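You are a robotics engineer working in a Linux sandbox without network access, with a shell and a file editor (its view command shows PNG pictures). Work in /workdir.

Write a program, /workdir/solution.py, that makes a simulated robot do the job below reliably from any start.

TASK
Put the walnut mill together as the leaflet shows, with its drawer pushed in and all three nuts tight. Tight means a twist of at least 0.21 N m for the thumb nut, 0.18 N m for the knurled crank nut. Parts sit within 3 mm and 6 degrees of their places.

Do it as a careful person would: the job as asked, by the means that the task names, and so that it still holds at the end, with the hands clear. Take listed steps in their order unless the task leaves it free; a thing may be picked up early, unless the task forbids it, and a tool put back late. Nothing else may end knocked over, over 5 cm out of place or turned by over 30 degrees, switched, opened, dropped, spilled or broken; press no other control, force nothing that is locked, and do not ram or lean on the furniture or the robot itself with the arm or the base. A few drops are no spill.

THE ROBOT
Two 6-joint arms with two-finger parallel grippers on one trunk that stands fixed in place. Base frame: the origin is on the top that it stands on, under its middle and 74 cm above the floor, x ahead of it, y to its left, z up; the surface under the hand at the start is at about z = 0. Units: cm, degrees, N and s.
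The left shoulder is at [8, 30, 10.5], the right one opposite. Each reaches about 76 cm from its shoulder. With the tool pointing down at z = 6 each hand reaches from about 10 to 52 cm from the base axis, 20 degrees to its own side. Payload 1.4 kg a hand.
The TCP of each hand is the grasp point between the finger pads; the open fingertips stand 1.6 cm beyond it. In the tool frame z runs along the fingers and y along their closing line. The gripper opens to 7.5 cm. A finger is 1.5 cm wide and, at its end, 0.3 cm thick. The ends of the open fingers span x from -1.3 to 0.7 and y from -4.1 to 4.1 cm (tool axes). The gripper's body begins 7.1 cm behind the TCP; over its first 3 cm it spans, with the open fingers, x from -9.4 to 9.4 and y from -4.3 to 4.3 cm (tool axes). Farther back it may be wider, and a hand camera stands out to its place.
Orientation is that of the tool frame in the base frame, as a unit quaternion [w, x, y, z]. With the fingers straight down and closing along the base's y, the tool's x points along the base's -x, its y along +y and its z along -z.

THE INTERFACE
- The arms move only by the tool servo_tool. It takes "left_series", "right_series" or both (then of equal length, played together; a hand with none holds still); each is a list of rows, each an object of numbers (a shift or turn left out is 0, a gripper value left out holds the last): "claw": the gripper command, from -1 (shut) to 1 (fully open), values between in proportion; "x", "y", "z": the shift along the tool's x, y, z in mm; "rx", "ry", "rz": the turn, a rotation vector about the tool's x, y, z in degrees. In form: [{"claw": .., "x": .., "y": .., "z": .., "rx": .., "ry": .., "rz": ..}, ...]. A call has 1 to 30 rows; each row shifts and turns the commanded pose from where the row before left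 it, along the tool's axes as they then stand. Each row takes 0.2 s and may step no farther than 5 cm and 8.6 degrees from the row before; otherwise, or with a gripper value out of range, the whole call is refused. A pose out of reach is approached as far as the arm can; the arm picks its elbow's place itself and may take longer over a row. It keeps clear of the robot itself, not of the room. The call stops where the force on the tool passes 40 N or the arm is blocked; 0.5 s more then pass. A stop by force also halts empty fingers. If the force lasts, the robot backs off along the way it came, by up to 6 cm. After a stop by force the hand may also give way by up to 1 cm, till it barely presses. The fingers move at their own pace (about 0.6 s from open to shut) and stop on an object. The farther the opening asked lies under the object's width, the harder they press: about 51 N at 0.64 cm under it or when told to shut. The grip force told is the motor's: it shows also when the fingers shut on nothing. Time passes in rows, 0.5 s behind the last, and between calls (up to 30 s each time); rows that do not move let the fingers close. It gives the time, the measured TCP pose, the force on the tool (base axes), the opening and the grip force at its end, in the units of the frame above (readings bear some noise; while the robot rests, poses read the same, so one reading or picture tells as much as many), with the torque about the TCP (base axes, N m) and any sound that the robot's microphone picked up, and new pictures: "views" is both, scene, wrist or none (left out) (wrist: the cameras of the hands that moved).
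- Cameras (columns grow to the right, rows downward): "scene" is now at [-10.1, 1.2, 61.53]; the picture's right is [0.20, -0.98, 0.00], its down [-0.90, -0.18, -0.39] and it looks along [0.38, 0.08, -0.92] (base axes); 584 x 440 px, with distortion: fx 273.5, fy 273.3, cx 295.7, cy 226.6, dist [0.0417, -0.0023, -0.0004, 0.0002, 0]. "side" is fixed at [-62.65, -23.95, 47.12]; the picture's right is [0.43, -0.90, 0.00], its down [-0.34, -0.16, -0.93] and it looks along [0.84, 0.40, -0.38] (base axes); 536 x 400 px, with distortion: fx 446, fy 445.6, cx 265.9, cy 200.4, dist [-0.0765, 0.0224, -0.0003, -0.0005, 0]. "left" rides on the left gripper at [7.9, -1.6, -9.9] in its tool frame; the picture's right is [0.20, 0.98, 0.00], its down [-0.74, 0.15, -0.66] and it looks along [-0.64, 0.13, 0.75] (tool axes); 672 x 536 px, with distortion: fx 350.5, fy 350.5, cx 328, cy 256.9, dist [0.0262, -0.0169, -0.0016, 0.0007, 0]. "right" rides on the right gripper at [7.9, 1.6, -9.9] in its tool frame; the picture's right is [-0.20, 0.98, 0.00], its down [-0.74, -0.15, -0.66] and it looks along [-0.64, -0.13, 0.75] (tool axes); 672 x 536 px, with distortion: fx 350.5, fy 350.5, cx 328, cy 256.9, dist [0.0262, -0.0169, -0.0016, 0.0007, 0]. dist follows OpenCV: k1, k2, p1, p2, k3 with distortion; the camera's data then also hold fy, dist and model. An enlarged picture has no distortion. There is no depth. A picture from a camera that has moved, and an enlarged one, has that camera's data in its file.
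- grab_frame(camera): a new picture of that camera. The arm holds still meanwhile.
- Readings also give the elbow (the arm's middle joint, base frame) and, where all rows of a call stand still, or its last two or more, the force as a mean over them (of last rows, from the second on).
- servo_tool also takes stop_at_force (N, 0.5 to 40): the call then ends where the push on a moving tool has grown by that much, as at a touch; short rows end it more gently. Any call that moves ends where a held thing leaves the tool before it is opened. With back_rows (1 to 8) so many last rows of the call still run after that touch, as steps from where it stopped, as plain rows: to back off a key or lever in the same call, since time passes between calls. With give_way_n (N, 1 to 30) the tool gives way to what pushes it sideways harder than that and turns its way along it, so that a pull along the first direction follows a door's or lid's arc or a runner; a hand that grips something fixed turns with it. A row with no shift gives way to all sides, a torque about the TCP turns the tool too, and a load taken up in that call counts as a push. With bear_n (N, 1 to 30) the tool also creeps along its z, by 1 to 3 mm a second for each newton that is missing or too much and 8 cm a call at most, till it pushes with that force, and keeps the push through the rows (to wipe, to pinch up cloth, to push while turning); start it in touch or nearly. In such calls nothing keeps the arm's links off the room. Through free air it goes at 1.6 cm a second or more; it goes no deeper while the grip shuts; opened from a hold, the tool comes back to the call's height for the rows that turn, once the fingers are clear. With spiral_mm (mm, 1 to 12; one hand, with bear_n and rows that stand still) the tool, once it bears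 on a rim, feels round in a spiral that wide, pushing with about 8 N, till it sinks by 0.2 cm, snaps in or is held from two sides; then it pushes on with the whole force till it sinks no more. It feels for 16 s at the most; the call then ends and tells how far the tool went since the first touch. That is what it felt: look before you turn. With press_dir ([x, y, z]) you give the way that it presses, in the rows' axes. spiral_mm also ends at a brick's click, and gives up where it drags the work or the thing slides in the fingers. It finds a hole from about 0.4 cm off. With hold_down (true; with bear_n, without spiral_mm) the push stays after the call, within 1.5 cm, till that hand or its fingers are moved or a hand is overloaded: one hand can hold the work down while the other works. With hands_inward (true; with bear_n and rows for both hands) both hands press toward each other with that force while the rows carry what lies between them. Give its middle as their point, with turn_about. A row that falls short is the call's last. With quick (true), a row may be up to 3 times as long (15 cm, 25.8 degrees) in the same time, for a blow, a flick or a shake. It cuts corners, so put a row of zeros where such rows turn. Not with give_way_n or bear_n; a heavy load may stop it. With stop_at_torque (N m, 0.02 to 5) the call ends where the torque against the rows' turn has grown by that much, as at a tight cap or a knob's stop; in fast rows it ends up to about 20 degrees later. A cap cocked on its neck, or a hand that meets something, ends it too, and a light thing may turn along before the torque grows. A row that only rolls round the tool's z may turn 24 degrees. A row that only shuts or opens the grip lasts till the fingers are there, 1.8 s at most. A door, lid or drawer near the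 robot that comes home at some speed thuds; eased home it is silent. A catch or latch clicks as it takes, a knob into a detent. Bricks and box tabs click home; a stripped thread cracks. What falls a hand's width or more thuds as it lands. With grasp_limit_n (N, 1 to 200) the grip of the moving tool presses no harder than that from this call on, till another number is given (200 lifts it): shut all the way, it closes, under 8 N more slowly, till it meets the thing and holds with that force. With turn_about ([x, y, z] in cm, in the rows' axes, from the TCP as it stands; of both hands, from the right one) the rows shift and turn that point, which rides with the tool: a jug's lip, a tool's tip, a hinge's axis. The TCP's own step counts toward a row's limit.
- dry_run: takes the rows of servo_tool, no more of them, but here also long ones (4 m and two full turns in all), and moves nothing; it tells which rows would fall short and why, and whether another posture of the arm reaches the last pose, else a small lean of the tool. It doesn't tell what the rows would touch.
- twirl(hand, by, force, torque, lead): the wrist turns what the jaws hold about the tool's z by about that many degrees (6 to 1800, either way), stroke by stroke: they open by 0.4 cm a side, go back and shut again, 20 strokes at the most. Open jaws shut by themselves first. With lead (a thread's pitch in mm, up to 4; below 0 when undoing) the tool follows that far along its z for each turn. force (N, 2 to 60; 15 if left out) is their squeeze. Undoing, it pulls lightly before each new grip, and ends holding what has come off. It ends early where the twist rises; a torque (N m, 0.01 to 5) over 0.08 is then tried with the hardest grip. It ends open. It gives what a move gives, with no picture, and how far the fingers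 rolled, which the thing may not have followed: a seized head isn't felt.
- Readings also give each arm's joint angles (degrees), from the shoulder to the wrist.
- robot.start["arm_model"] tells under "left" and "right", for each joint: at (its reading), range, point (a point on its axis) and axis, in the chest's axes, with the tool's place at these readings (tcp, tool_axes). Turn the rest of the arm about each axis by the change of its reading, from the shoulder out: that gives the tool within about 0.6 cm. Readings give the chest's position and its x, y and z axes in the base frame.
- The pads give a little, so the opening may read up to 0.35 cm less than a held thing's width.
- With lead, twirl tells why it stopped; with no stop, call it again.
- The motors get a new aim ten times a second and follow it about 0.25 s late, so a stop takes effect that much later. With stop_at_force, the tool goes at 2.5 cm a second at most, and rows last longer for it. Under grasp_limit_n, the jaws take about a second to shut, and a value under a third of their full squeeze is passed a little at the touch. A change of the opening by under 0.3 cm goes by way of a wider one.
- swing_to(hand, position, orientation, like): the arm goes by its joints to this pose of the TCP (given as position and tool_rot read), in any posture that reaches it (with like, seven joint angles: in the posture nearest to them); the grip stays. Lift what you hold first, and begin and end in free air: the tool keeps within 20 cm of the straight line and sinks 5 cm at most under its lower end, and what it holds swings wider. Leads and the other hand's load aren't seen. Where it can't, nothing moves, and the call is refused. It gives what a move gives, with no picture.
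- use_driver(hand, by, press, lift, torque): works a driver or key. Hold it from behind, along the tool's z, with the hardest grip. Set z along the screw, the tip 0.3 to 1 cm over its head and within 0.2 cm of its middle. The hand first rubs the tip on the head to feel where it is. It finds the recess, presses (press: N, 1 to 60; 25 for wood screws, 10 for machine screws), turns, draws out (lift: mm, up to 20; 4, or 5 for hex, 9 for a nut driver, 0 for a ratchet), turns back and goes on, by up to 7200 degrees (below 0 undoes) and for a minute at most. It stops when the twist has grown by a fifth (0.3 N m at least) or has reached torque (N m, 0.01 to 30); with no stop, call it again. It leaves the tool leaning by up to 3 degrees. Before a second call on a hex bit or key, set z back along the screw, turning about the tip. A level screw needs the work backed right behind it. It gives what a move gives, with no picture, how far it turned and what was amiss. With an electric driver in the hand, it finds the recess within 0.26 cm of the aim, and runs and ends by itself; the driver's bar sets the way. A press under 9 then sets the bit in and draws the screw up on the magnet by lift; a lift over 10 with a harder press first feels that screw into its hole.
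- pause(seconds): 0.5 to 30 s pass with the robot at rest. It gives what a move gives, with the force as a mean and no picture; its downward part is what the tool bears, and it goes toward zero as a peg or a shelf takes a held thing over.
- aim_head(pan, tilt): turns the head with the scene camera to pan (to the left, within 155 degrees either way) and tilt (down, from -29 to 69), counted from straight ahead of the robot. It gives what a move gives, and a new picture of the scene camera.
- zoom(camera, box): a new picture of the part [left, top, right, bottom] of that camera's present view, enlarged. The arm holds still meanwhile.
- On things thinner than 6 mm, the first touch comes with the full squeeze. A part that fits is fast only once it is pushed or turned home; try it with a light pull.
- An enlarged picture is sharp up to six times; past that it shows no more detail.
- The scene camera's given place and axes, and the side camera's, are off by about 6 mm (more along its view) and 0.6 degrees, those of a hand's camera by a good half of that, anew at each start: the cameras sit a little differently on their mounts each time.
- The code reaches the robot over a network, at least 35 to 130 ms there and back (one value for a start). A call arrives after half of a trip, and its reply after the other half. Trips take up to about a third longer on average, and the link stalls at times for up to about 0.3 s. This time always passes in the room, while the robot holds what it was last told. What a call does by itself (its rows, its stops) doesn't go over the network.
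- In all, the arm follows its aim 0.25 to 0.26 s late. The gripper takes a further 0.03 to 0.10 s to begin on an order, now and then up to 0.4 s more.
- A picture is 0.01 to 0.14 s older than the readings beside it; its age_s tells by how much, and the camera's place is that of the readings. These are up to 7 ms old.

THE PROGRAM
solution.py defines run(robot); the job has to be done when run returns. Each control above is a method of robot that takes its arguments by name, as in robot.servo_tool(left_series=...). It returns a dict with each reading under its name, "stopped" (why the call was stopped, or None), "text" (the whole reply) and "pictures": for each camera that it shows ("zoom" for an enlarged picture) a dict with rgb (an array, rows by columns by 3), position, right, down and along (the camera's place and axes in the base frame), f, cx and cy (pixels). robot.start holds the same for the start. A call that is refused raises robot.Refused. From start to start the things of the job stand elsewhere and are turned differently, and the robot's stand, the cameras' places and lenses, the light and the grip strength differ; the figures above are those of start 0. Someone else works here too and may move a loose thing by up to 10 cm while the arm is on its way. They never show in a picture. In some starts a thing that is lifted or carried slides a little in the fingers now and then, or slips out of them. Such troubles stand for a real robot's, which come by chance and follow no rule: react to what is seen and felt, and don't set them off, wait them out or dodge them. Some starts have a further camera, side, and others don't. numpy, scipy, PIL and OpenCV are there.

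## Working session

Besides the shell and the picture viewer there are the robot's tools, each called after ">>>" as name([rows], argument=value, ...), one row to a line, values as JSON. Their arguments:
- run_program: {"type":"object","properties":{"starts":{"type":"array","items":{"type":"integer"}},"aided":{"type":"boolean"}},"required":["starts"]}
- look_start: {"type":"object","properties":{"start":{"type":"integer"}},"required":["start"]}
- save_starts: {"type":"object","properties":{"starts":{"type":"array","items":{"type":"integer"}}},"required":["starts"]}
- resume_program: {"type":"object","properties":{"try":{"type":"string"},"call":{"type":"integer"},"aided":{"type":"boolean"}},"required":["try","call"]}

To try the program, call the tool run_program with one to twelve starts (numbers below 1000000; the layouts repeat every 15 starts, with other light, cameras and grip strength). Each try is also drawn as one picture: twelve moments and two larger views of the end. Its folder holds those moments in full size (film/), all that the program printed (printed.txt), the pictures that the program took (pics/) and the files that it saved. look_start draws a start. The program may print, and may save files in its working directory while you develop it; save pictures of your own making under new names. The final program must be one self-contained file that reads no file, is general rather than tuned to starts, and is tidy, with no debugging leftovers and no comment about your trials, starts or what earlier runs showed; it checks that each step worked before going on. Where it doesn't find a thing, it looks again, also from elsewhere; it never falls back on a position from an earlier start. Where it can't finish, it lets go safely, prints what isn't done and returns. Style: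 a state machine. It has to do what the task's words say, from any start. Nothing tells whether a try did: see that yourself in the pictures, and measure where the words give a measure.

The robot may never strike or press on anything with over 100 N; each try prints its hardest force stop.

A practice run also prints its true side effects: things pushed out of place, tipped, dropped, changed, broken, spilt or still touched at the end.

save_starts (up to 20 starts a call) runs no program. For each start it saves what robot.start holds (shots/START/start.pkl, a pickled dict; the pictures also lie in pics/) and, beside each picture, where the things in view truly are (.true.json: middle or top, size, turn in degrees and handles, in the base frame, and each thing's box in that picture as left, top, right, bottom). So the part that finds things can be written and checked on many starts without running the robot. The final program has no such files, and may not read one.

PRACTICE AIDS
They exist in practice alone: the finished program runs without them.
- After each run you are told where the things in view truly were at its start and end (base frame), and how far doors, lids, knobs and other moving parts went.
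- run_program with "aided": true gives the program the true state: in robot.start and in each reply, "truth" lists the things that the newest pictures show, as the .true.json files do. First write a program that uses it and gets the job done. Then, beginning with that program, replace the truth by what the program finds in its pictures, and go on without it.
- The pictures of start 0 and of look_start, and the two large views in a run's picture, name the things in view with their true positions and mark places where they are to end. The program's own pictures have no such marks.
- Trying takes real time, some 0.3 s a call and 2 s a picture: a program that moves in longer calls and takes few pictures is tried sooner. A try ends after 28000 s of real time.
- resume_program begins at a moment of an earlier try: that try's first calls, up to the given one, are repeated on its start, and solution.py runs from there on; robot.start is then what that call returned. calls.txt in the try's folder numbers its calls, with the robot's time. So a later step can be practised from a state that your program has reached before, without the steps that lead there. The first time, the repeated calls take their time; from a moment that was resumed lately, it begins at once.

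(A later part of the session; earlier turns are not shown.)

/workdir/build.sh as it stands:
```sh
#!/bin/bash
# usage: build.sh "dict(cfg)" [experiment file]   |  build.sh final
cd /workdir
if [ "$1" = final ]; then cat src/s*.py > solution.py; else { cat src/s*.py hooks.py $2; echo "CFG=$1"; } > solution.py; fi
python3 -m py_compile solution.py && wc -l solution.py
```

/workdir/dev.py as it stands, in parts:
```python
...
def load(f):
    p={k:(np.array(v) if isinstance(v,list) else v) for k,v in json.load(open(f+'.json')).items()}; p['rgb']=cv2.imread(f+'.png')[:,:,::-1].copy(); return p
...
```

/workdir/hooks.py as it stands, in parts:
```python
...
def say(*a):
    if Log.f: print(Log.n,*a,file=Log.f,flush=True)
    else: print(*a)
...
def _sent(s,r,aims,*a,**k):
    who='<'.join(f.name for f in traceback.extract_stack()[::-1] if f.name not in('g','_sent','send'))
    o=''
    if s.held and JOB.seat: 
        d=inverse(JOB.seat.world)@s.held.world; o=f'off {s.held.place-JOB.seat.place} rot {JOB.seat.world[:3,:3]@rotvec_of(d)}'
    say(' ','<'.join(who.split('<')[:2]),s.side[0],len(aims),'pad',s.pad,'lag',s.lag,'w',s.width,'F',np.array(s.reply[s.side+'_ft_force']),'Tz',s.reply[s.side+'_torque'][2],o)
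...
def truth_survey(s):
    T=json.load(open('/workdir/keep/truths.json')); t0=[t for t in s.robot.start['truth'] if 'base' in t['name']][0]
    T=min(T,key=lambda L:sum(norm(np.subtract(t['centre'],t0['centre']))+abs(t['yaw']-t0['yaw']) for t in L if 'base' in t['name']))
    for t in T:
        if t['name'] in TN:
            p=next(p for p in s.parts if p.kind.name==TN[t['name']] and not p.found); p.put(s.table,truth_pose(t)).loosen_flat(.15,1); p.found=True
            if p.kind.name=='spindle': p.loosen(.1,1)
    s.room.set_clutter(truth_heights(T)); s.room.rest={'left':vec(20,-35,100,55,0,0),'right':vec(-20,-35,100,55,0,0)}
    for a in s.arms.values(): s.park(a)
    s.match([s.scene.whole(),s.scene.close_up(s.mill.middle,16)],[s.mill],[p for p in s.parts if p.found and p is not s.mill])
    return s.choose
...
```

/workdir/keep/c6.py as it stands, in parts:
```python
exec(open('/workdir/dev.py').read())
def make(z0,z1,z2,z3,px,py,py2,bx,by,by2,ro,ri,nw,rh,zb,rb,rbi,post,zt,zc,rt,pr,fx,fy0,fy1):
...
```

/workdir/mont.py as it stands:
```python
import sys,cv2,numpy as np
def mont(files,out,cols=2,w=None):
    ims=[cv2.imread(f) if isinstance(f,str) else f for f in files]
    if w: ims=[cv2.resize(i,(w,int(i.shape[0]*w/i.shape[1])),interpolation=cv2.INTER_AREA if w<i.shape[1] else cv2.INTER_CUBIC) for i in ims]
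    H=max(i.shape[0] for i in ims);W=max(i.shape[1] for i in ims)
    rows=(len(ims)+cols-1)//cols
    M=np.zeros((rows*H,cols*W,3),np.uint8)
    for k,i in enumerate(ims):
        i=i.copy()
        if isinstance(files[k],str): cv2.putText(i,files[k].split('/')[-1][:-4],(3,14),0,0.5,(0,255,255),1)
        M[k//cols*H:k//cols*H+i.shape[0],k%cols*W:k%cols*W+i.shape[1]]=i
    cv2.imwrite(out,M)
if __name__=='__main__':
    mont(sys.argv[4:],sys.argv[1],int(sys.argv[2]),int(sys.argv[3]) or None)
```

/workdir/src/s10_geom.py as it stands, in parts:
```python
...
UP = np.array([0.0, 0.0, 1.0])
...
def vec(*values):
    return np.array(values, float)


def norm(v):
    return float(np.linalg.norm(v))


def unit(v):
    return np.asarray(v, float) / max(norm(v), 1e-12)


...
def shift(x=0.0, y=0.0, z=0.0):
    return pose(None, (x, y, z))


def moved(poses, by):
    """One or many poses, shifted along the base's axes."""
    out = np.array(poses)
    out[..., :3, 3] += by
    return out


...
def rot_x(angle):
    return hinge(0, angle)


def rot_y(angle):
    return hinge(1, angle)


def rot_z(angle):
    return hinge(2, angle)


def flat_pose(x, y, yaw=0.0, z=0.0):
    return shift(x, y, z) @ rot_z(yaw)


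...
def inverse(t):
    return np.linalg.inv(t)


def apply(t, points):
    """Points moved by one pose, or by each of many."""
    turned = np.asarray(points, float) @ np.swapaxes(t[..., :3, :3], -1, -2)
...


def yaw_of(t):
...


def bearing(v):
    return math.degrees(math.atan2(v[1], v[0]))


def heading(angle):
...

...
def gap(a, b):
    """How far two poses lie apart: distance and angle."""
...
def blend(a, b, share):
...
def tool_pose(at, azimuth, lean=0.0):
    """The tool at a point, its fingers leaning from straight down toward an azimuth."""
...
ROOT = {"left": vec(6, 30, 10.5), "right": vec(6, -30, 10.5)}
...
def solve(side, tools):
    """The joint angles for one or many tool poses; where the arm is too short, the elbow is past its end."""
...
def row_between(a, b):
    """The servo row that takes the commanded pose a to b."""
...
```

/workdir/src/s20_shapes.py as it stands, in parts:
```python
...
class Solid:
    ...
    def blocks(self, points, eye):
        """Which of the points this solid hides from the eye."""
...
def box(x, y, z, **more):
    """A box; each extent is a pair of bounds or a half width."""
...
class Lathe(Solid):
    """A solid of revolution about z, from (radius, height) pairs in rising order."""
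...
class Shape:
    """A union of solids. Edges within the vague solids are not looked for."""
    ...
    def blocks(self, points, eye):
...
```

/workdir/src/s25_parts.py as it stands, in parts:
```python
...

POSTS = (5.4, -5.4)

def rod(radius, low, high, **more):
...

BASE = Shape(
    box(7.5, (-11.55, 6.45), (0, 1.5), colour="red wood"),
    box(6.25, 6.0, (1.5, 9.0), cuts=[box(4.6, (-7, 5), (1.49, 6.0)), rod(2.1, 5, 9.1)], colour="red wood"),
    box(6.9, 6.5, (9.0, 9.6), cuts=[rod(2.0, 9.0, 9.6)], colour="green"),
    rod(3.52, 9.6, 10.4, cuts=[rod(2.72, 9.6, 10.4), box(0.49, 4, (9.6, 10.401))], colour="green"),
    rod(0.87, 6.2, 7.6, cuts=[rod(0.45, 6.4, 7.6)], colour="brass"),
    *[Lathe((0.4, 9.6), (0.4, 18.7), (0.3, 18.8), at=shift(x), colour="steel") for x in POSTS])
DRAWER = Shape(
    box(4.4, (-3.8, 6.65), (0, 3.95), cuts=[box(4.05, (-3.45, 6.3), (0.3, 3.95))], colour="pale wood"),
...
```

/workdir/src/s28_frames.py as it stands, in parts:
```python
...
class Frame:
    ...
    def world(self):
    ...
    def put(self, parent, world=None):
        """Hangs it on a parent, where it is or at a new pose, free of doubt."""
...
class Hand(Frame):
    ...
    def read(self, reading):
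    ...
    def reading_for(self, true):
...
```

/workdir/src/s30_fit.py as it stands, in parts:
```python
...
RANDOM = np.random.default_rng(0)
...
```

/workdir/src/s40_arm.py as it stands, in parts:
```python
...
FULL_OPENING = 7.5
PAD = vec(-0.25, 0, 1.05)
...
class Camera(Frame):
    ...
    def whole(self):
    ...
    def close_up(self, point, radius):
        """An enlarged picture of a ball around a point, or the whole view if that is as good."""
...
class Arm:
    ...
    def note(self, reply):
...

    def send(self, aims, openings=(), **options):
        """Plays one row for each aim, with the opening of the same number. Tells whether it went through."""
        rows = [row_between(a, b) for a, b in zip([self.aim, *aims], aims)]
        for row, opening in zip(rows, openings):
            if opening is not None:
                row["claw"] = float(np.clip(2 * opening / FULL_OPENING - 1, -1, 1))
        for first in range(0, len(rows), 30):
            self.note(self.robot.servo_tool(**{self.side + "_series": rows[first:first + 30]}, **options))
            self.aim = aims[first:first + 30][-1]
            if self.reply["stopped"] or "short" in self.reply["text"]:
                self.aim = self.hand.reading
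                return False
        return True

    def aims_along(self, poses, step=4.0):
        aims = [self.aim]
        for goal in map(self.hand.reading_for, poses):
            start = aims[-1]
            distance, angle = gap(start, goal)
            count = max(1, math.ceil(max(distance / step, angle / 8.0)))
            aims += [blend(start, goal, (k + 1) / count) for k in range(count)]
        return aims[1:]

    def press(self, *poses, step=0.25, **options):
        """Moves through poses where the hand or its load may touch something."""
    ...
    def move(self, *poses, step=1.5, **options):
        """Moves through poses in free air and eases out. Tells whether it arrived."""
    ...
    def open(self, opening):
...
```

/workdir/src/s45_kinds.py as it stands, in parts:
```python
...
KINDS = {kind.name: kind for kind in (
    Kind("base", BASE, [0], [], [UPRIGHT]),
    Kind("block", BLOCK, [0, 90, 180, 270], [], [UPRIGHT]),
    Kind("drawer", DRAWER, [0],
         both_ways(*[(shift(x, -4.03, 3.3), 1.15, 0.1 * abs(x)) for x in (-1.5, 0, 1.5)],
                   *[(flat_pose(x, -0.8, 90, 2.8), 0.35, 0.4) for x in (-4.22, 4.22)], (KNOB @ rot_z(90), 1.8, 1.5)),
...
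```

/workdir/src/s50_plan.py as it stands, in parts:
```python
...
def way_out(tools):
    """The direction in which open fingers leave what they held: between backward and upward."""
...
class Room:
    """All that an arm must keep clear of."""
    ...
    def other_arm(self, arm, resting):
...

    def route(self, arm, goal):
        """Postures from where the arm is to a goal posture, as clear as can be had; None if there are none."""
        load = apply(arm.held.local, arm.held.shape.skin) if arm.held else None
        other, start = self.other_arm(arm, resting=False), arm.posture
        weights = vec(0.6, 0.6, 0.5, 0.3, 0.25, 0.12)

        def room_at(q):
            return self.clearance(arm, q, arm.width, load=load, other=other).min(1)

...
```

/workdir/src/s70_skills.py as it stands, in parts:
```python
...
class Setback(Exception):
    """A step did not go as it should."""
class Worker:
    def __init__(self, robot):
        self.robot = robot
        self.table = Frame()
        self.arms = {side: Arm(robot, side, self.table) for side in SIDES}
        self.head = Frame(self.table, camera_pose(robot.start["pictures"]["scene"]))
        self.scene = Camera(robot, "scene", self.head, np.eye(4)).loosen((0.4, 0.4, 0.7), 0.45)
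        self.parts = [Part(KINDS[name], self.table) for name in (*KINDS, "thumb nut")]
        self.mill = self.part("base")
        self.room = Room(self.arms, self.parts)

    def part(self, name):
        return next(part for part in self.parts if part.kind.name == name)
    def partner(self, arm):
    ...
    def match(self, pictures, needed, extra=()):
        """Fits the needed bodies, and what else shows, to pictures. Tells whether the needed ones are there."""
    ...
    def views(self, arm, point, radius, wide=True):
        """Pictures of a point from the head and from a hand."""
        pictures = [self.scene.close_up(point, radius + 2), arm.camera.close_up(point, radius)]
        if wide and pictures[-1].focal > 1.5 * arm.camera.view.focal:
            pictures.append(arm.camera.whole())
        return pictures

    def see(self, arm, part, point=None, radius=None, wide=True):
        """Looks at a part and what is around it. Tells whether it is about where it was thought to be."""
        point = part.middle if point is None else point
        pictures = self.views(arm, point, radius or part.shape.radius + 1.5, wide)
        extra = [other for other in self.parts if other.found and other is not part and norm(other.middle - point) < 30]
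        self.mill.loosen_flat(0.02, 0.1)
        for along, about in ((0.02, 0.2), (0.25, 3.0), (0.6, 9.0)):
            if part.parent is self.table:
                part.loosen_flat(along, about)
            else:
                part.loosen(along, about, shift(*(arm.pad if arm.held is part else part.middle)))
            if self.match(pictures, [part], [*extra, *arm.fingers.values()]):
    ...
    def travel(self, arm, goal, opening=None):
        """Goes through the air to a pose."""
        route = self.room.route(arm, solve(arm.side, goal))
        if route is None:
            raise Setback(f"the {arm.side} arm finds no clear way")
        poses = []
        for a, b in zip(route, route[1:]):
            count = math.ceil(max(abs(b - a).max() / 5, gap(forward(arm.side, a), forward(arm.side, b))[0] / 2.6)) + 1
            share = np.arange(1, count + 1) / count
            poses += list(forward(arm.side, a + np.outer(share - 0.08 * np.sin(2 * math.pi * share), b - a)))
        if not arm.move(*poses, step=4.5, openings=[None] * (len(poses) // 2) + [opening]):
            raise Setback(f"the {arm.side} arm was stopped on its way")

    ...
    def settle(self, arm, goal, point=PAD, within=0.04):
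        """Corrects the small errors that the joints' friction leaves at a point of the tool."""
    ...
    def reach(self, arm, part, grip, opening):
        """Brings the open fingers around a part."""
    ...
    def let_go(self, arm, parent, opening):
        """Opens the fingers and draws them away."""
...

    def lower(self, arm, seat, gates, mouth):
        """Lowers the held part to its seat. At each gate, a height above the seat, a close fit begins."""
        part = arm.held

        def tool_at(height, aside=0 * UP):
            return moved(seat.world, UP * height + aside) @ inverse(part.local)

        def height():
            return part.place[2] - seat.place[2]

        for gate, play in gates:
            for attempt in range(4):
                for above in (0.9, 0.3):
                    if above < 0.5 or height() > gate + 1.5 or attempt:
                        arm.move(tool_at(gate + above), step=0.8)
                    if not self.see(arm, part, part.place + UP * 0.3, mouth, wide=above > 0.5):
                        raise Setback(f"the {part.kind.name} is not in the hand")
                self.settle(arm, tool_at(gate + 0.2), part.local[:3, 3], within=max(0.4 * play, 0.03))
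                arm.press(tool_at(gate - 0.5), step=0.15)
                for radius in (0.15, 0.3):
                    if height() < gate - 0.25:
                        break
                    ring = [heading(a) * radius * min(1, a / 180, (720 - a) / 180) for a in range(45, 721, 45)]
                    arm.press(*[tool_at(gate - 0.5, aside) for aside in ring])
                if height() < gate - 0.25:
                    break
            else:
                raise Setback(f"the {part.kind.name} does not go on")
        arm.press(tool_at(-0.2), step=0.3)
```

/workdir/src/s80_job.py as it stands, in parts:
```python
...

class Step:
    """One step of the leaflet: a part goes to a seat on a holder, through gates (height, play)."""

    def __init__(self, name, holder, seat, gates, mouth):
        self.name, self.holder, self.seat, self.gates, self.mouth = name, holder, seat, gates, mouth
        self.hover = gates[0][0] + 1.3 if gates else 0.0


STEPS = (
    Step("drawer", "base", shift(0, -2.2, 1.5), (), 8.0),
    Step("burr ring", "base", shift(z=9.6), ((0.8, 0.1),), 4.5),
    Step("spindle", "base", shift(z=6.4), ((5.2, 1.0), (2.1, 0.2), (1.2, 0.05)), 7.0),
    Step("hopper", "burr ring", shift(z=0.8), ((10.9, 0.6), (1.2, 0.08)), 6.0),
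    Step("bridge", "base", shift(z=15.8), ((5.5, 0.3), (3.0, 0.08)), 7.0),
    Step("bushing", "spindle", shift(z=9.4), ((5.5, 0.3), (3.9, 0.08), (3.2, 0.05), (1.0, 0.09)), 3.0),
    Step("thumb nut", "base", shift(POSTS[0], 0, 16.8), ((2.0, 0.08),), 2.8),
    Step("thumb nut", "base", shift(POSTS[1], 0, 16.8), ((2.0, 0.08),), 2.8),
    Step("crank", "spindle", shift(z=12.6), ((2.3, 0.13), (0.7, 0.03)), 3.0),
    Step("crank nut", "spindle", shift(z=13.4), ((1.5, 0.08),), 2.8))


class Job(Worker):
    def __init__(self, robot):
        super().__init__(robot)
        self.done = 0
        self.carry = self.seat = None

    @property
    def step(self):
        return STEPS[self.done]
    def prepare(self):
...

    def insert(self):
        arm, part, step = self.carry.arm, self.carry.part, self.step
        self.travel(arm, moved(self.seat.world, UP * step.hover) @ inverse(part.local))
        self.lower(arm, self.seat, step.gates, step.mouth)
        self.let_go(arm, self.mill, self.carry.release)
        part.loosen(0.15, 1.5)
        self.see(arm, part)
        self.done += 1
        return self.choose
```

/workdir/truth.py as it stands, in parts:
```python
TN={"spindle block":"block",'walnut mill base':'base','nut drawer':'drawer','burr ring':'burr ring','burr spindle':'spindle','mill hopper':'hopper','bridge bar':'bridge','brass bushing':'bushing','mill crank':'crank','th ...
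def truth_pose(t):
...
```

View /tmp/m.jpg

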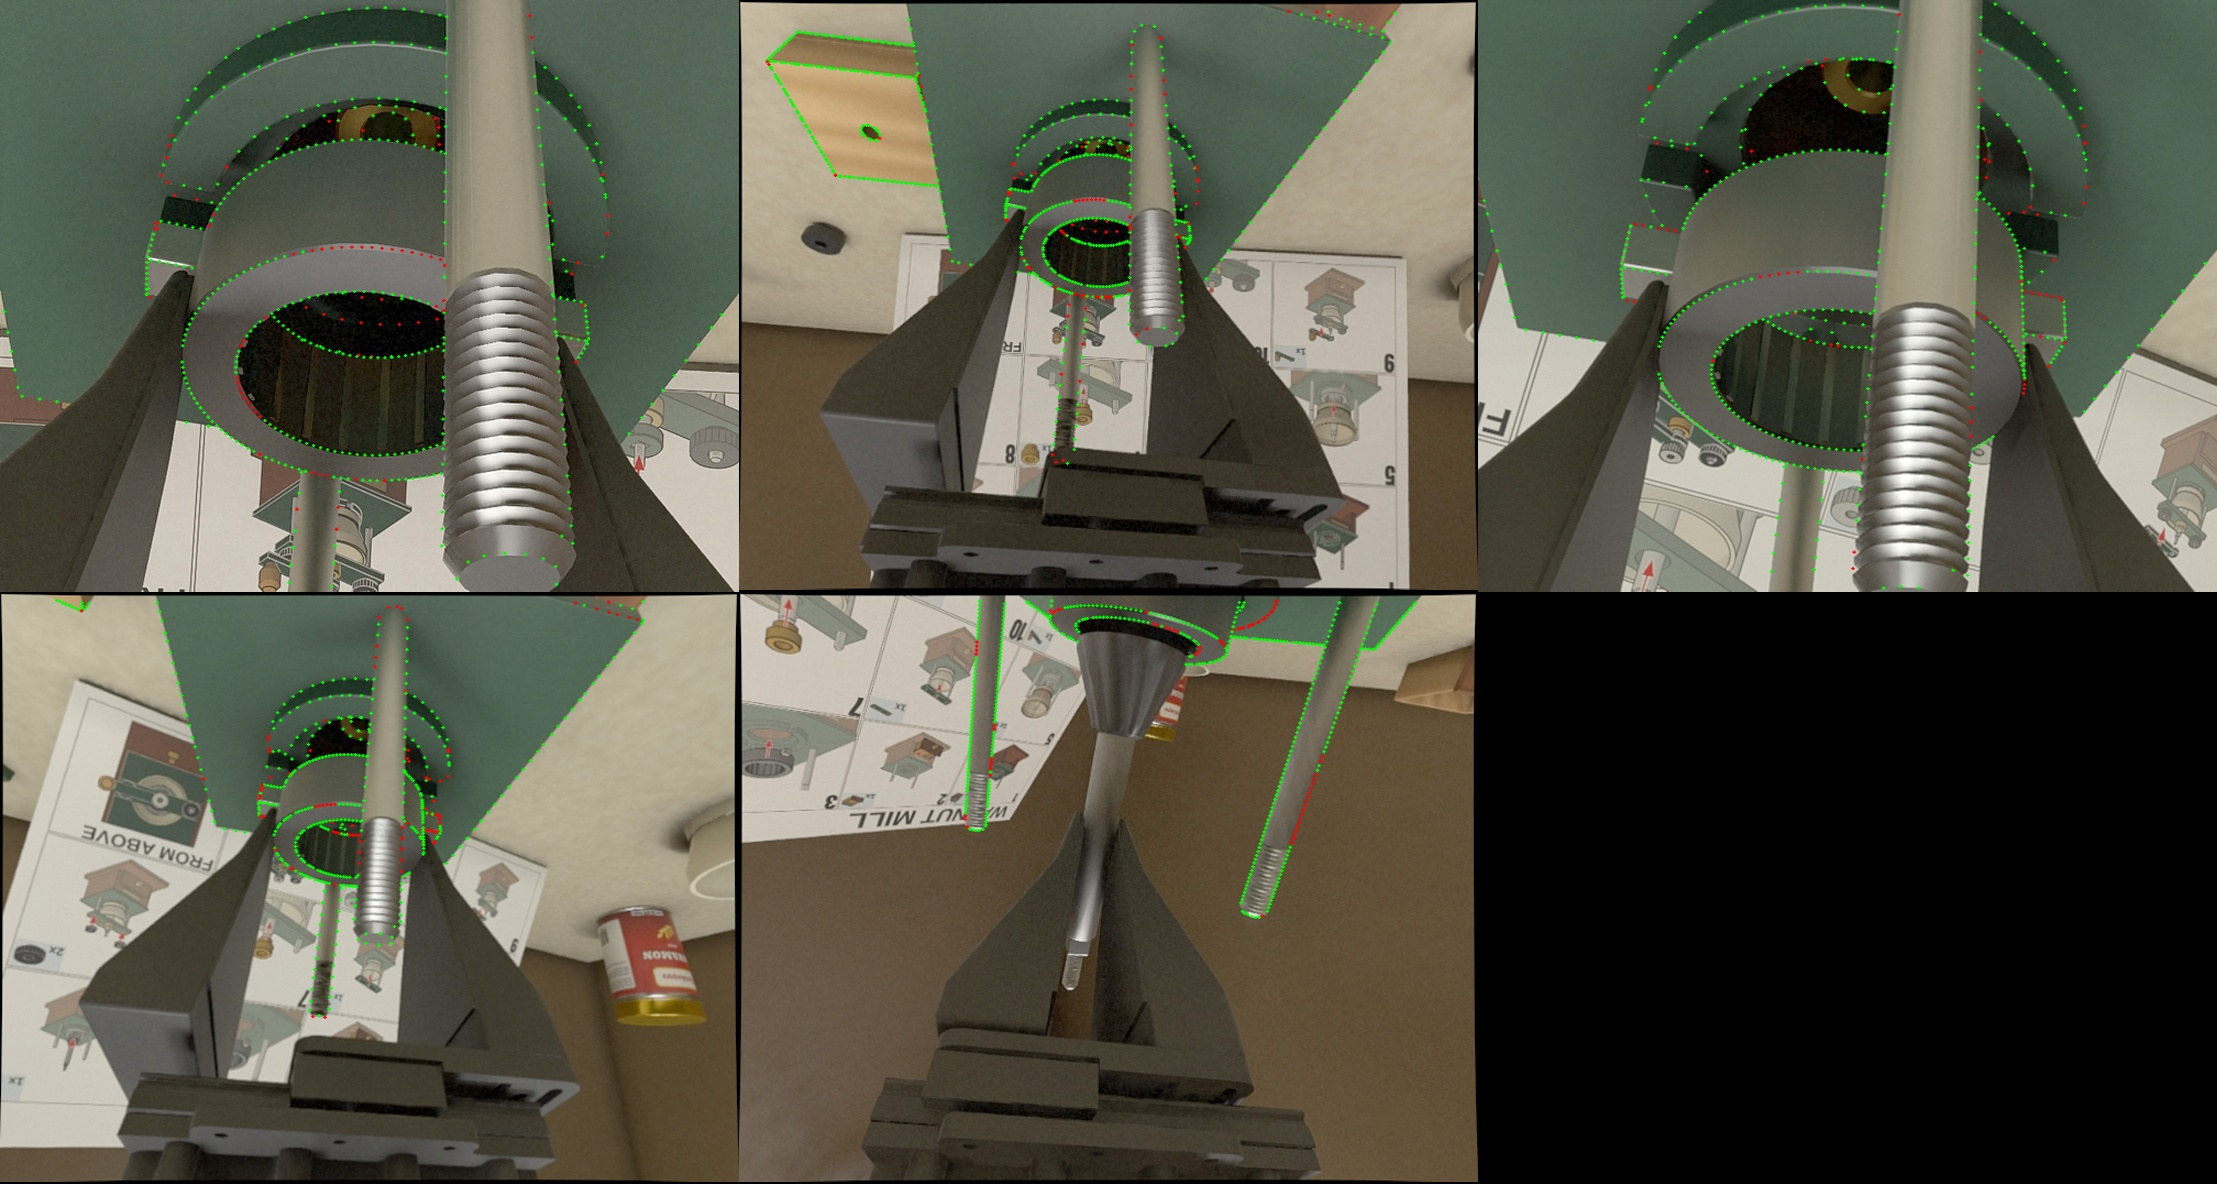

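```bash
cd /workdir && cat > keep/plans.py <<'E'
exec(open('/workdir/dev.py').read())
TT=json.load(open('keep/truths.json'))
def planview(T,txt='',k=3.2):
    im=np.full((int(105*k),int(130*k),3),255,np.uint8)
    P=lambda p:np.stack([(65-p[...,1])*k,(85-p[...,0])*k],-1).astype(np.int32)
    for t in T:
        if t['name'] in TN:
            K=KINDS[TN[t['name']]]; W=truth_pose(t)
            for s in K.shape.solids: cv2.polylines(im,[cv2.convexHull(P(apply(W@s.at,s.corners)))],1,(0,0,200) if K.name=='base' else (0,140,0) if K.name=='block' else (200,0,0),1,cv2.LINE_AA)
        else:
            a,b,_=np.array(t['size'])/2; c=apply(flat_pose(*t['centre'][:2],t['yaw']),[(a,b,0),(-a,b,0),(-a,-b,0),(a,-b,0)])
            cv2.polylines(im,[P(c)],1,(90,90,90),1,cv2.LINE_AA); cv2.putText(im,t['name'][:7],tuple(map(int,P(np.array(t['centre']))-(15,0))),0,.35,(0,0,0))
    for r in (*ROOT.values(),vec(0,0,0)): cv2.circle(im,tuple(map(int,P(r))),int(5*k),(0,0,0),1)
    b=[t for t in T if 'base' in t['name']][0]; W=truth_pose(b)
    cv2.putText(im,f"{txt} {W[0,3]:.0f},{W[1,3]:.0f} front {bearing(-W[:3,1]):.0f}",(3,14),0,.5,(0,0,0)); im[-1]=im[:,-1]=0
    return im
mont([planview(T,str(n)) for n,T in enumerate(TT)],'/tmp/m.png',4)
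E
python3 keep/plans.py
```

```text
(no output)
```

View /tmp/m.png

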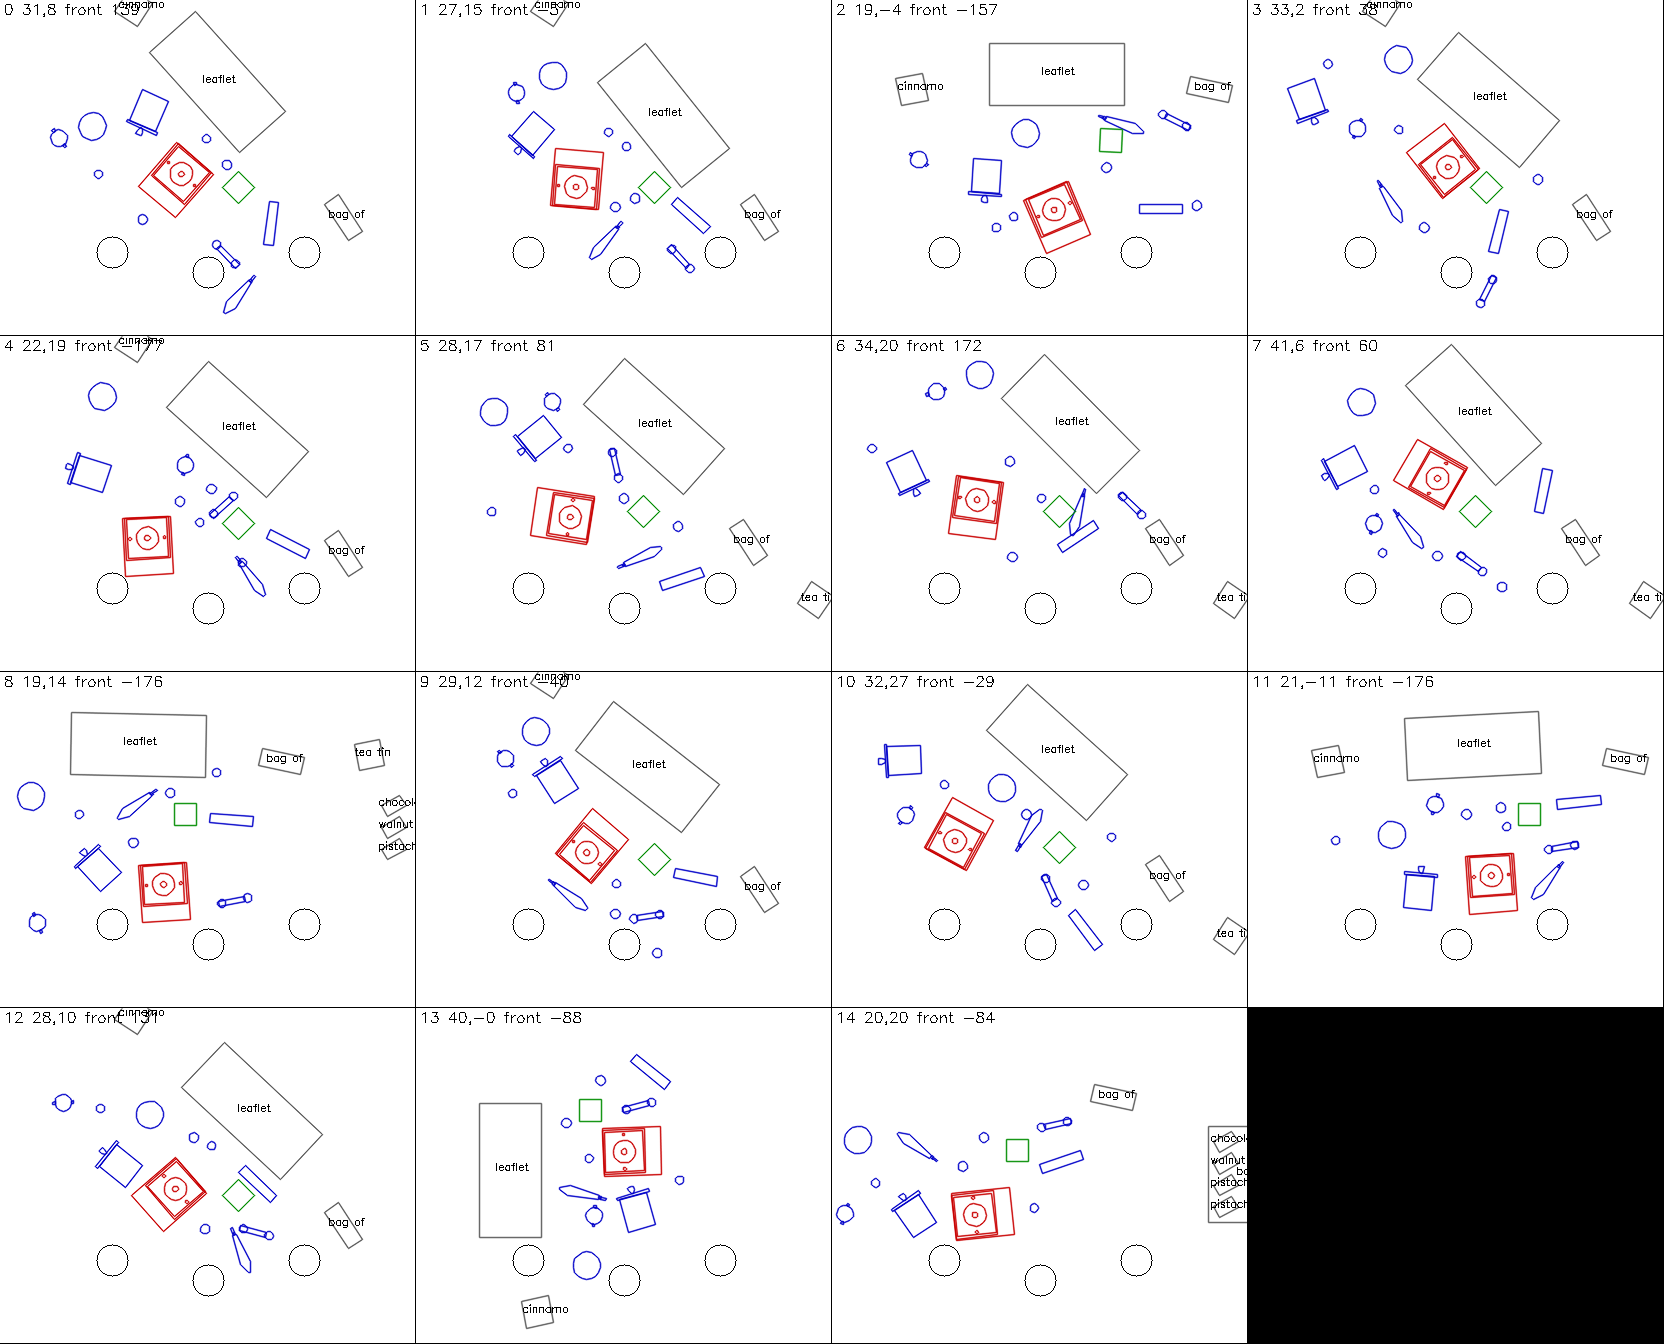

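```bash
cd /workdir && cat > ed.py <<'E'
def sub(f,*pairs):
    f='/workdir/'+f; s=open(f).read()
    for a,b in zip(pairs[::2],pairs[1::2]):
        assert s.count(a)==1,(f,s.count(a),a[:80])
        s=s.replace(a,b)
    open(f,'w').write(s)
def between(f,a,b,new):
    """replace from a up to (not including) b; b None = end"""
    f='/workdir/'+f; s=open(f).read(); assert s.count(a)==1,(f,s.count(a),a)
    i=s.index(a); j=len(s) if b is None else s.index(b,i+1)
    open(f,'w').write(s[:i]+new+s[j:])
E
python3 - <<'E'
from ed import *
between('src/s25_parts.py','BASE = Shape(','DRAWER = Shape(','''BASE = Shape(
    box(7.47, (-11.48, 6.36), (0, 1.52), colour="red wood"),
    box(6.21, 6.03, (1.52, 9.3), cuts=[box(4.6, (-7, 5), (1.5, 6.0)), rod(2.1, 5, 9.4)], colour="red wood"),
    box(6.86, 6.43, (9.3, 9.8), cuts=[rod(2.0, 9.3, 9.8)], colour="green"),
    rod(3.5, 9.8, 10.6, cuts=[rod(2.69, 9.8, 10.6), box(0.47, 4, (9.8, 10.601))], colour="green"),
    rod(0.88, 6.2, 7.8, cuts=[rod(0.45, 6.6, 7.8)], colour="brass"),
    *[Lathe((0.4, 9.8), (0.4, 18.7), (0.3, 18.85), at=shift(x), colour="steel") for x in POSTS])
''')
sub('src/s25_parts.py','POSTS = (5.4, -5.4)','POSTS = (5.38, -5.38)')
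between('src/s40_arm.py','    def send(self','    def aims_along','''    def send(self, aims, openings=(), **options):
        return play({self: aims}, openings, **options)

''')
open('src/s40_arm.py','a').write('''

def play(moves, openings=(), **options):
    """Plays one row for each aim of each arm, with the opening of the same number. Tells whether it went through."""
    for first in range(0, len(next(iter(moves.values()))), 30):
        series = {}
        for arm, aims in moves.items():
            aims = aims[first:first + 30]
            rows = series[arm.side + "_series"] = [row_between(a, b) for a, b in zip([arm.aim, *aims], aims)]
            for row, opening in zip(rows, openings[first:]):
                if opening is not None:
                    row["claw"] = float(np.clip(2 * opening / FULL_OPENING - 1, -1, 1))
        reply = arm.robot.servo_tool(**series, **options)
        stopped = reply["stopped"] or "short" in reply["text"]
        for arm, aims in moves.items():
            arm.note(reply)
            arm.aim = arm.hand.reading if stopped else aims[first:first + 30][-1]
        if stopped:
            return False
    return True
''')
sub('src/s50_plan.py','''    def route(self, arm, goal):''','''    def viewpoint(self, arm, point, radius, rise=(10, 35), unlike=None, screens=()):
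        """A pose from which the hand's camera sees a ball around a point, at an angle to another line of sight."""
        count = 2500
        azimuth, distance = RANDOM.uniform(0, 360, count), RANDOM.uniform(22, 60, count)
        sight = shift(*point) @ rot_z(azimuth) @ rot_x(90 + RANDOM.uniform(*rise, count))
        sight = moved(sight, -distance[:, None] * sight[:, :3, 2])
        aside = rot_z(RANDOM.uniform(-100, 100, count)) @ rot_y(RANDOM.uniform(-22, 22, count)) @ rot_x(-20)
        tools = sight @ aside @ inverse(arm.camera.local)
        cost = 0.03 * distance + 0.01 * np.linalg.norm(solve(arm.side, tools) - arm.posture, axis=1)
        if unlike is not None:
            cost += 6 * (sight[:, :2, 2] @ unit(unlike[:2])) ** 4
        other = self.other_arm(arm, resting=False)
        cost = self.cost(arm, [(tools, FULL_OPENING, 4.0)], cost, other=other)
        best = [k for k in np.argsort(cost)[:80] if np.isfinite(cost[k])]
        targets = point + RANDOM.normal(size=(40, 3)) * radius / 2.5
        for k in best:
            hidden = other.blocks(targets, sight[k, :3, 3])
            for body in screens:
                back = inverse(body.world)
                hidden |= body.shape.blocks(apply(back, targets), apply(back, sight[k, :3, 3]))
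            cost[k] += 10 * hidden.mean()
        return tools[min(best, key=cost.__getitem__)] if best else None

    def route(self, arm, goal):''')
sub('src/s70_skills.py','''        self.room = Room(self.arms, self.parts)
''','''        self.room = Room(self.arms, self.parts)
        self.watcher = None
''','''            pictures.append(arm.camera.whole())
        return pictures''','''            pictures.append(arm.camera.whole())
        if self.watcher not in (None, arm):
            pictures.insert(1, self.watcher.camera.close_up(point, max(radius + 1, 7.0)))
        return pictures

    def watch(self, arm, point, radius):
        """Has the other hand look at a point, from another side than this arm's camera."""
        helper = self.partner(arm)
        goal = self.room.viewpoint(helper, point, radius, unlike=point - arm.camera.place)
        if goal is not None:
            self.travel(helper, goal, FULL_OPENING)
            others = [part for part in self.parts if part.found and part is not self.mill and part is not arm.held]
            if self.match([helper.camera.close_up(self.mill.middle, 16)], [self.mill], others):
                self.watcher = helper''','''        route = self.room.route(arm, solve(arm.side, goal))
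''','''        if arm is self.watcher:
            self.watcher = None
        route = self.room.route(arm, solve(arm.side, goal))
''')
between('src/s70_skills.py','    def lower(self',None,'''    def pass_gate(self, arm, target, play, mouth):
        """Gets the held part into a close fit that begins at the pose target(), by light taps around it."""
        part = arm.held

        def tool_at(offset):
            return moved(target(), offset) @ inverse(part.local)

        def offset():
            return part.place - target()[:3, 3]

        misses = []
        for attempt in range(20):
            if attempt % 5 == 0:
                for above in (0.9, 0.35)[bool(offset()[2] < 0.9):]:
                    arm.move(tool_at(UP * above), step=0.8)
                    if not self.see(arm, part, radius=mouth, wide=above > 0.5):
                        raise Setback(f"the {part.kind.name} is not in the hand")
            aside = next_guess(misses, play)
            self.settle(arm, tool_at(aside + 0.25 * UP), part.local[:3, 3], within=max(0.6 * play, 0.05))
            arm.press(tool_at(aside - 0.55 * UP), step=0.15)
            if -0.35 < offset()[2] < -0.1:
                arm.press(tool_at(aside - 1.2 * UP), step=0.15)
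            if offset()[2] < -0.3:
                return
            misses.append(offset() * (1, 1, 0))
            arm.press(tool_at(aside + 0.3 * UP))
        raise Setback(f"the {part.kind.name} does not go on")


def next_guess(misses, play):
    """Where a hole most likely is, around its expected place, after taps that missed it."""
    steps = np.arange(-0.4, 0.41, 0.025)
    places = np.array([(x, y, 0) for x in steps for y in steps])
    chance = (1 + (places ** 2).sum(1) / 0.1 ** 2) ** -2
    for miss in misses:
        chance *= 1 - 0.9 * np.exp(-(np.linalg.norm(places - miss, axis=1) / play) ** 4)
    return places[(np.exp(-0.5 * (cdist(places, places) / 0.05) ** 2) @ chance).argmax()]
''')
between('src/s80_job.py','class Step:','class Job(','''class Step:
    """One step of the leaflet: a part goes to a seat on a holder.

    At each gate a close fit begins: (height above the seat, play, the part that it fits).
    """

    def __init__(self, name, holder, seat, mouth, *gates):
        self.name, self.holder, self.seat, self.mouth, self.gates = name, holder, seat, mouth, gates
        self.hover = gates[0][0] + 1.3 if gates else 0.0


STEPS = (
    Step("drawer", "base", shift(0, -2.2, 1.5), 8.0),
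    Step("burr ring", "base", shift(z=9.8), 4.5, (0.8, 0.08, "base")),
    Step("spindle", "base", shift(z=6.6), 8.0, (5.2, 1.0, "base"), (2.0, 0.15, "burr ring"), (1.2, 0.08, "base")),
    Step("hopper", "base", shift(z=10.6), 6.0, (10.9, 0.6, "base"), (1.2, 0.08, "burr ring")),
    Step("bridge", "base", shift(z=16.0), 7.0, (5.5, 0.5, "spindle"), (3.9, 0.3, "spindle"), (2.8, 0.08, "base")),
    Step("bushing", "base", shift(z=16.0), 3.0,
         (5.5, 0.3, "spindle"), (3.9, 0.1, "spindle"), (3.2, 0.08, "spindle"), (1.0, 0.08, "bridge")),
    Step("thumb nut", "base", shift(POSTS[0], 0, 17.0), 2.8, (1.8, 0.08, "base")),
    Step("thumb nut", "base", shift(POSTS[1], 0, 17.0), 2.8, (1.8, 0.08, "base")),
    Step("crank", "spindle", shift(z=12.6), 5.0, (2.3, 0.13, "spindle"), (0.7, 0.05, "spindle")),
    Step("crank nut", "spindle", shift(z=13.4), 2.8, (1.5, 0.08, "spindle")))


''')
sub('src/s80_job.py','''        self.lower(arm, self.seat, step.gates, step.mouth)
''','''        self.watch(arm, part.middle - UP * step.hover / 2, step.mouth)
        for height, play, guide in step.gates:
            if part.place[2] - self.seat.place[2] > height - 0.3:
                self.pass_gate(arm, lambda: self.above_seat(height, self.part(guide)), play, step.mouth)
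        arm.press(self.above_seat(-0.6, self.part(guide)) @ inverse(part.local))
''','''    def insert(self):''','''    def above_seat(self, height, guide):
        """The pose at a height above the seat, on the axis of the guiding part."""
        place = moved(self.seat.world, UP * height)
        if guide is not self.mill:
            axis = guide.world[:3, 2]
            place[:3, 3] = guide.place + axis * (place[2, 3] - guide.place[2]) / axis[2]
        return place

    def insert(self):''')
sub('hooks.py',"o=f'off {s.held.place-JOB.seat.place} rot","o=f'off {s.held.place-JOB.seat.place} rot")
E
cat > exp/x1.py <<'E'
def experiment(s,R):
    s.prepare(); truth_survey(s)
    mill=s.mill; t0=[t for t in R.start['truth'] if 'base' in t['name']][0]
    goal=flat_pose(*(mill.place[:2]+(vec(-6,-8) if mill.place[0]>30 else vec(6,-9))),yaw_of(mill.world)+(-40 if mill.place[0]>30 else 40))
    path=[moved(blend(mill.world,goal,f),UP*z) for f,z in ((0,0),(0,3),(.5,3),(1,3),(1,0))]
    best=None
    for order in (POSTS,POSTS[::-1]):
        opts=[]
        for arm,x in zip(s.arms.values(),order):
            grips=np.array([tool_pose((x,0,z),az,lean)@shift(*-PAD) for z in (15,16.5) for az in range(0,360,10) for lean in range(35,91,10) if heading(az)[0]*x<-1.5])
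            st=[(p@grips,3.5,0.) for p in path]+[(moved(p@grips,6*way_out(p@grips)),3.5,1.) for p in path[:1]]
            c=s.room.cost(arm,st[1:-1],0,[mill])+s.room.cost(arm,[st[0],st[-1]]); opts.append((c.min(),grips[c.argmin()]))
        if best is None or opts[0][0]+opts[1][0]<best[0][0]+best[1][0]: best=opts
    say('costs',[b[0] for b in best]); G_={a:b[1] for a,b in zip(s.arms.values(),best)}
    for arm,g in G_.items(): s.reach(arm,mill,g,3.5); say(arm.posture)
    def both(place,n):
        play({a:[blend(a.aim,a.hand.reading_for(place@g),(k+1)/n) for k in range(n)] for a,g in G_.items()})
        for a in G_: say(a.side,'pad',a.pad,'lag',a.lag,'rot',gap(a.aim,a.hand.reading)[1],a.width,a.reply[a.side+'_ft_force']); a.aim=a.hand.reading
    def tr():
        s.scene.close_up(mill.middle,22); say([t for t in R.truth if 'base' in t['name']])
    play({a:[a.aim]*2 for a in G_},[0.]); tr()
    for k in range(4): both(moved(mill.world,UP*1.5),6); tr()
    for f in (.25,.5,.75,1): both(moved(blend(mill.world,goal,f),UP*1.5),5); tr()
    for k in range(3): both(moved(goal,UP*-.5),6); tr()
    mill.put(s.table,goal)
    play({a:[a.aim] for a in G_},[3.5]); tr()
    for a in G_: s.let_go(a,None,3.5)
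    tr(); say('goal',goal[:3,3],yaw_of(goal))
E
./build.sh "dict(truth=1)" exp/x1.py
```

```text
1835 solution.py
```

>>> run_program(starts=[6,14], aided=true)

```text
start 6: the program ran to its end; ended at 64 s after 59 calls; force stops 0; side effects: none; picture: runs/013_start6/film.png
truly, at the start (base frame, cm): walnut mill base middle [31.3, 20.0, 9.4], turned -98.0 degrees; nut drawer middle [41.4, 41.1, 2.3], turned -65.0 degrees; burr ring middle [67.6, 32.4, 1.0], turned 18.0 degrees; burr spindle middle [30.0, -12.0, 1.2], turned 74.0 degrees; mill hopper middle [72.9, 18.8, 2.7], turned -107.0 degrees; bridge bar middle [22.3, -11.8, 0.5], turned 124.0 degrees; brass bushing middle [49.8, 52.5, 1.1], turned 42.0 degrees; mill crank middle [32.0, -28.8, 2.2], turned 46.0 degrees; thumb nut middle [45.8, 9.4, 0.7], turned 124.0 degrees; thumb nut middle [15.9, 8.6, 0.7], turned 63.0 degrees; knurled crank nut middle [34.3, -0.4, 0.7], turned 93.0 degrees; bag of walnuts middle [20.5, -38.9, 9.5], turned -147.0 degrees; spindle block middle [30.1, -6.0, 1.5], turned -135.0 degrees; leaflet middle [57.4, -9.5, 13.3], turned -135.0 degrees; tea tin middle [2.5, -59.8, 5.8], turned -124.0 degrees
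truly, at the end (base frame, cm): walnut mill base middle [28.8, 15.9, 9.4], turned -140.0 degrees; nut drawer middle [41.4, 41.1, 2.3], turned -65.0 degrees; burr ring middle [67.6, 32.4, 1.0], turned 18.0 degrees; burr spindle middle [30.0, -12.0, 1.2], turned 74.0 degrees; mill hopper middle [72.9, 18.8, 2.7], turned -107.0 degrees; bridge bar middle [22.3, -11.8, 0.5], turned 124.0 degrees; brass bushing middle [49.8, 52.5, 1.1], turned 42.0 degrees; mill crank middle [32.0, -28.8, 2.2], turned 46.0 degrees; thumb nut middle [45.8, 9.4, 0.7], turned 124.0 degrees; thumb nut middle [15.9, 8.6, 0.7], turned 63.0 degrees; knurled crank nut middle [34.3, -0.4, 0.7], turned 93.0 degrees; spindle block middle [30.1, -6.0, 1.5], turned -135.0 degrees; leaflet middle [57.4, -9.5, 13.3], turned -135.0 degrees

start 14: the program ran to its end; ended at 21 s after 14 calls; force stops 0; side effects: none; picture: runs/013_start14/film.png
truly, at the start (base frame, cm): walnut mill base middle [20.6, 17.8, 9.4], turned 6.0 degrees; nut drawer middle [21.1, 39.6, 2.3], turned 124.0 degrees; burr ring middle [20.7, 60.9, 1.0], turned -107.0 degrees; burr spindle middle [41.5, 38.3, 1.2], turned -35.0 degrees; mill hopper middle [43.7, 56.8, 2.7], turned 125.0 degrees; bridge bar middle [36.8, -6.7, 0.5], turned 109.0 degrees; brass bushing middle [30.3, 51.3, 1.1], turned 111.0 degrees; mill crank middle [48.6, -4.5, 2.2], turned -77.0 degrees; thumb nut middle [35.5, 24.1, 0.7], turned 124.0 degrees; thumb nut middle [44.5, 17.5, 0.7], turned -15.0 degrees; knurled crank nut middle [22.5, 1.8, 0.7], turned -118.0 degrees; bag of walnuts middle [57.0, -23.0, 9.5], turned -102.0 degrees; chocolate baklava middle [43.2, -58.1, 1.7], turned -60.0 degrees; pistachio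 baklava middle [22.8, -58.1, 1.7], turned -60.0 degrees; spindle block middle [40.5, 7.0, 1.5], turned -90.0 degrees; baklava tray middle [33.0, -66.0, 0.6], turned -90.0 degrees
truly, at the end (base frame, cm): walnut mill base middle [20.6, 17.8, 9.4], turned 6.0 degrees; nut drawer middle [21.1, 39.6, 2.3], turned 124.0 degrees; burr ring middle [20.7, 60.9, 1.0], turned -107.0 degrees; burr spindle middle [41.5, 38.3, 1.2], turned -35.0 degrees; mill hopper middle [43.7, 56.8, 2.7], turned 125.0 degrees; bridge bar middle [36.8, -6.7, 0.5], turned 109.0 degrees; brass bushing middle [30.3, 51.3, 1.1], turned 111.0 degrees; mill crank middle [48.6, -4.5, 2.2], turned -77.0 degrees; thumb nut middle [35.5, 24.1, 0.7], turned 124.0 degrees; thumb nut middle [44.5, 17.5, 0.7], turned -15.0 degrees; knurled crank nut middle [22.5, 1.8, 0.7], turned -118.0 degrees; spindle block middle [40.5, 7.0, 1.5], turned -90.0 degrees; leaflet middle [61.4, 24.0, 13.3], turned -90.0 degrees; pistachio baklava middle [29.6, -58.1, 1.7], turned -60.0 degrees; pistachio baklava middle [22.8, -58.1, 1.7], turned -60.0 degrees; walnut baklava middle [36.4, -58.1, 1.7], turned -60.0 degrees
: s.reach(arm,mill,g,3.5); say(arm.posture)
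                             ~~~~~~~^^^^^^^^^^^^^^^^
  File "solution.py", line 1527, in reach
    self.travel(arm, before(STAND_OFF), opening)
    ~~~~~~~~~~~^^^^^^^^^^^^^^^^^^^^^^^^^^^^^^^^^
  File "solution.py", line 1508, in travel
    raise Setback(f"the {arm.side} arm was stopped on its way")
<run_path>.Setback: the left arm was stopped on its way
```

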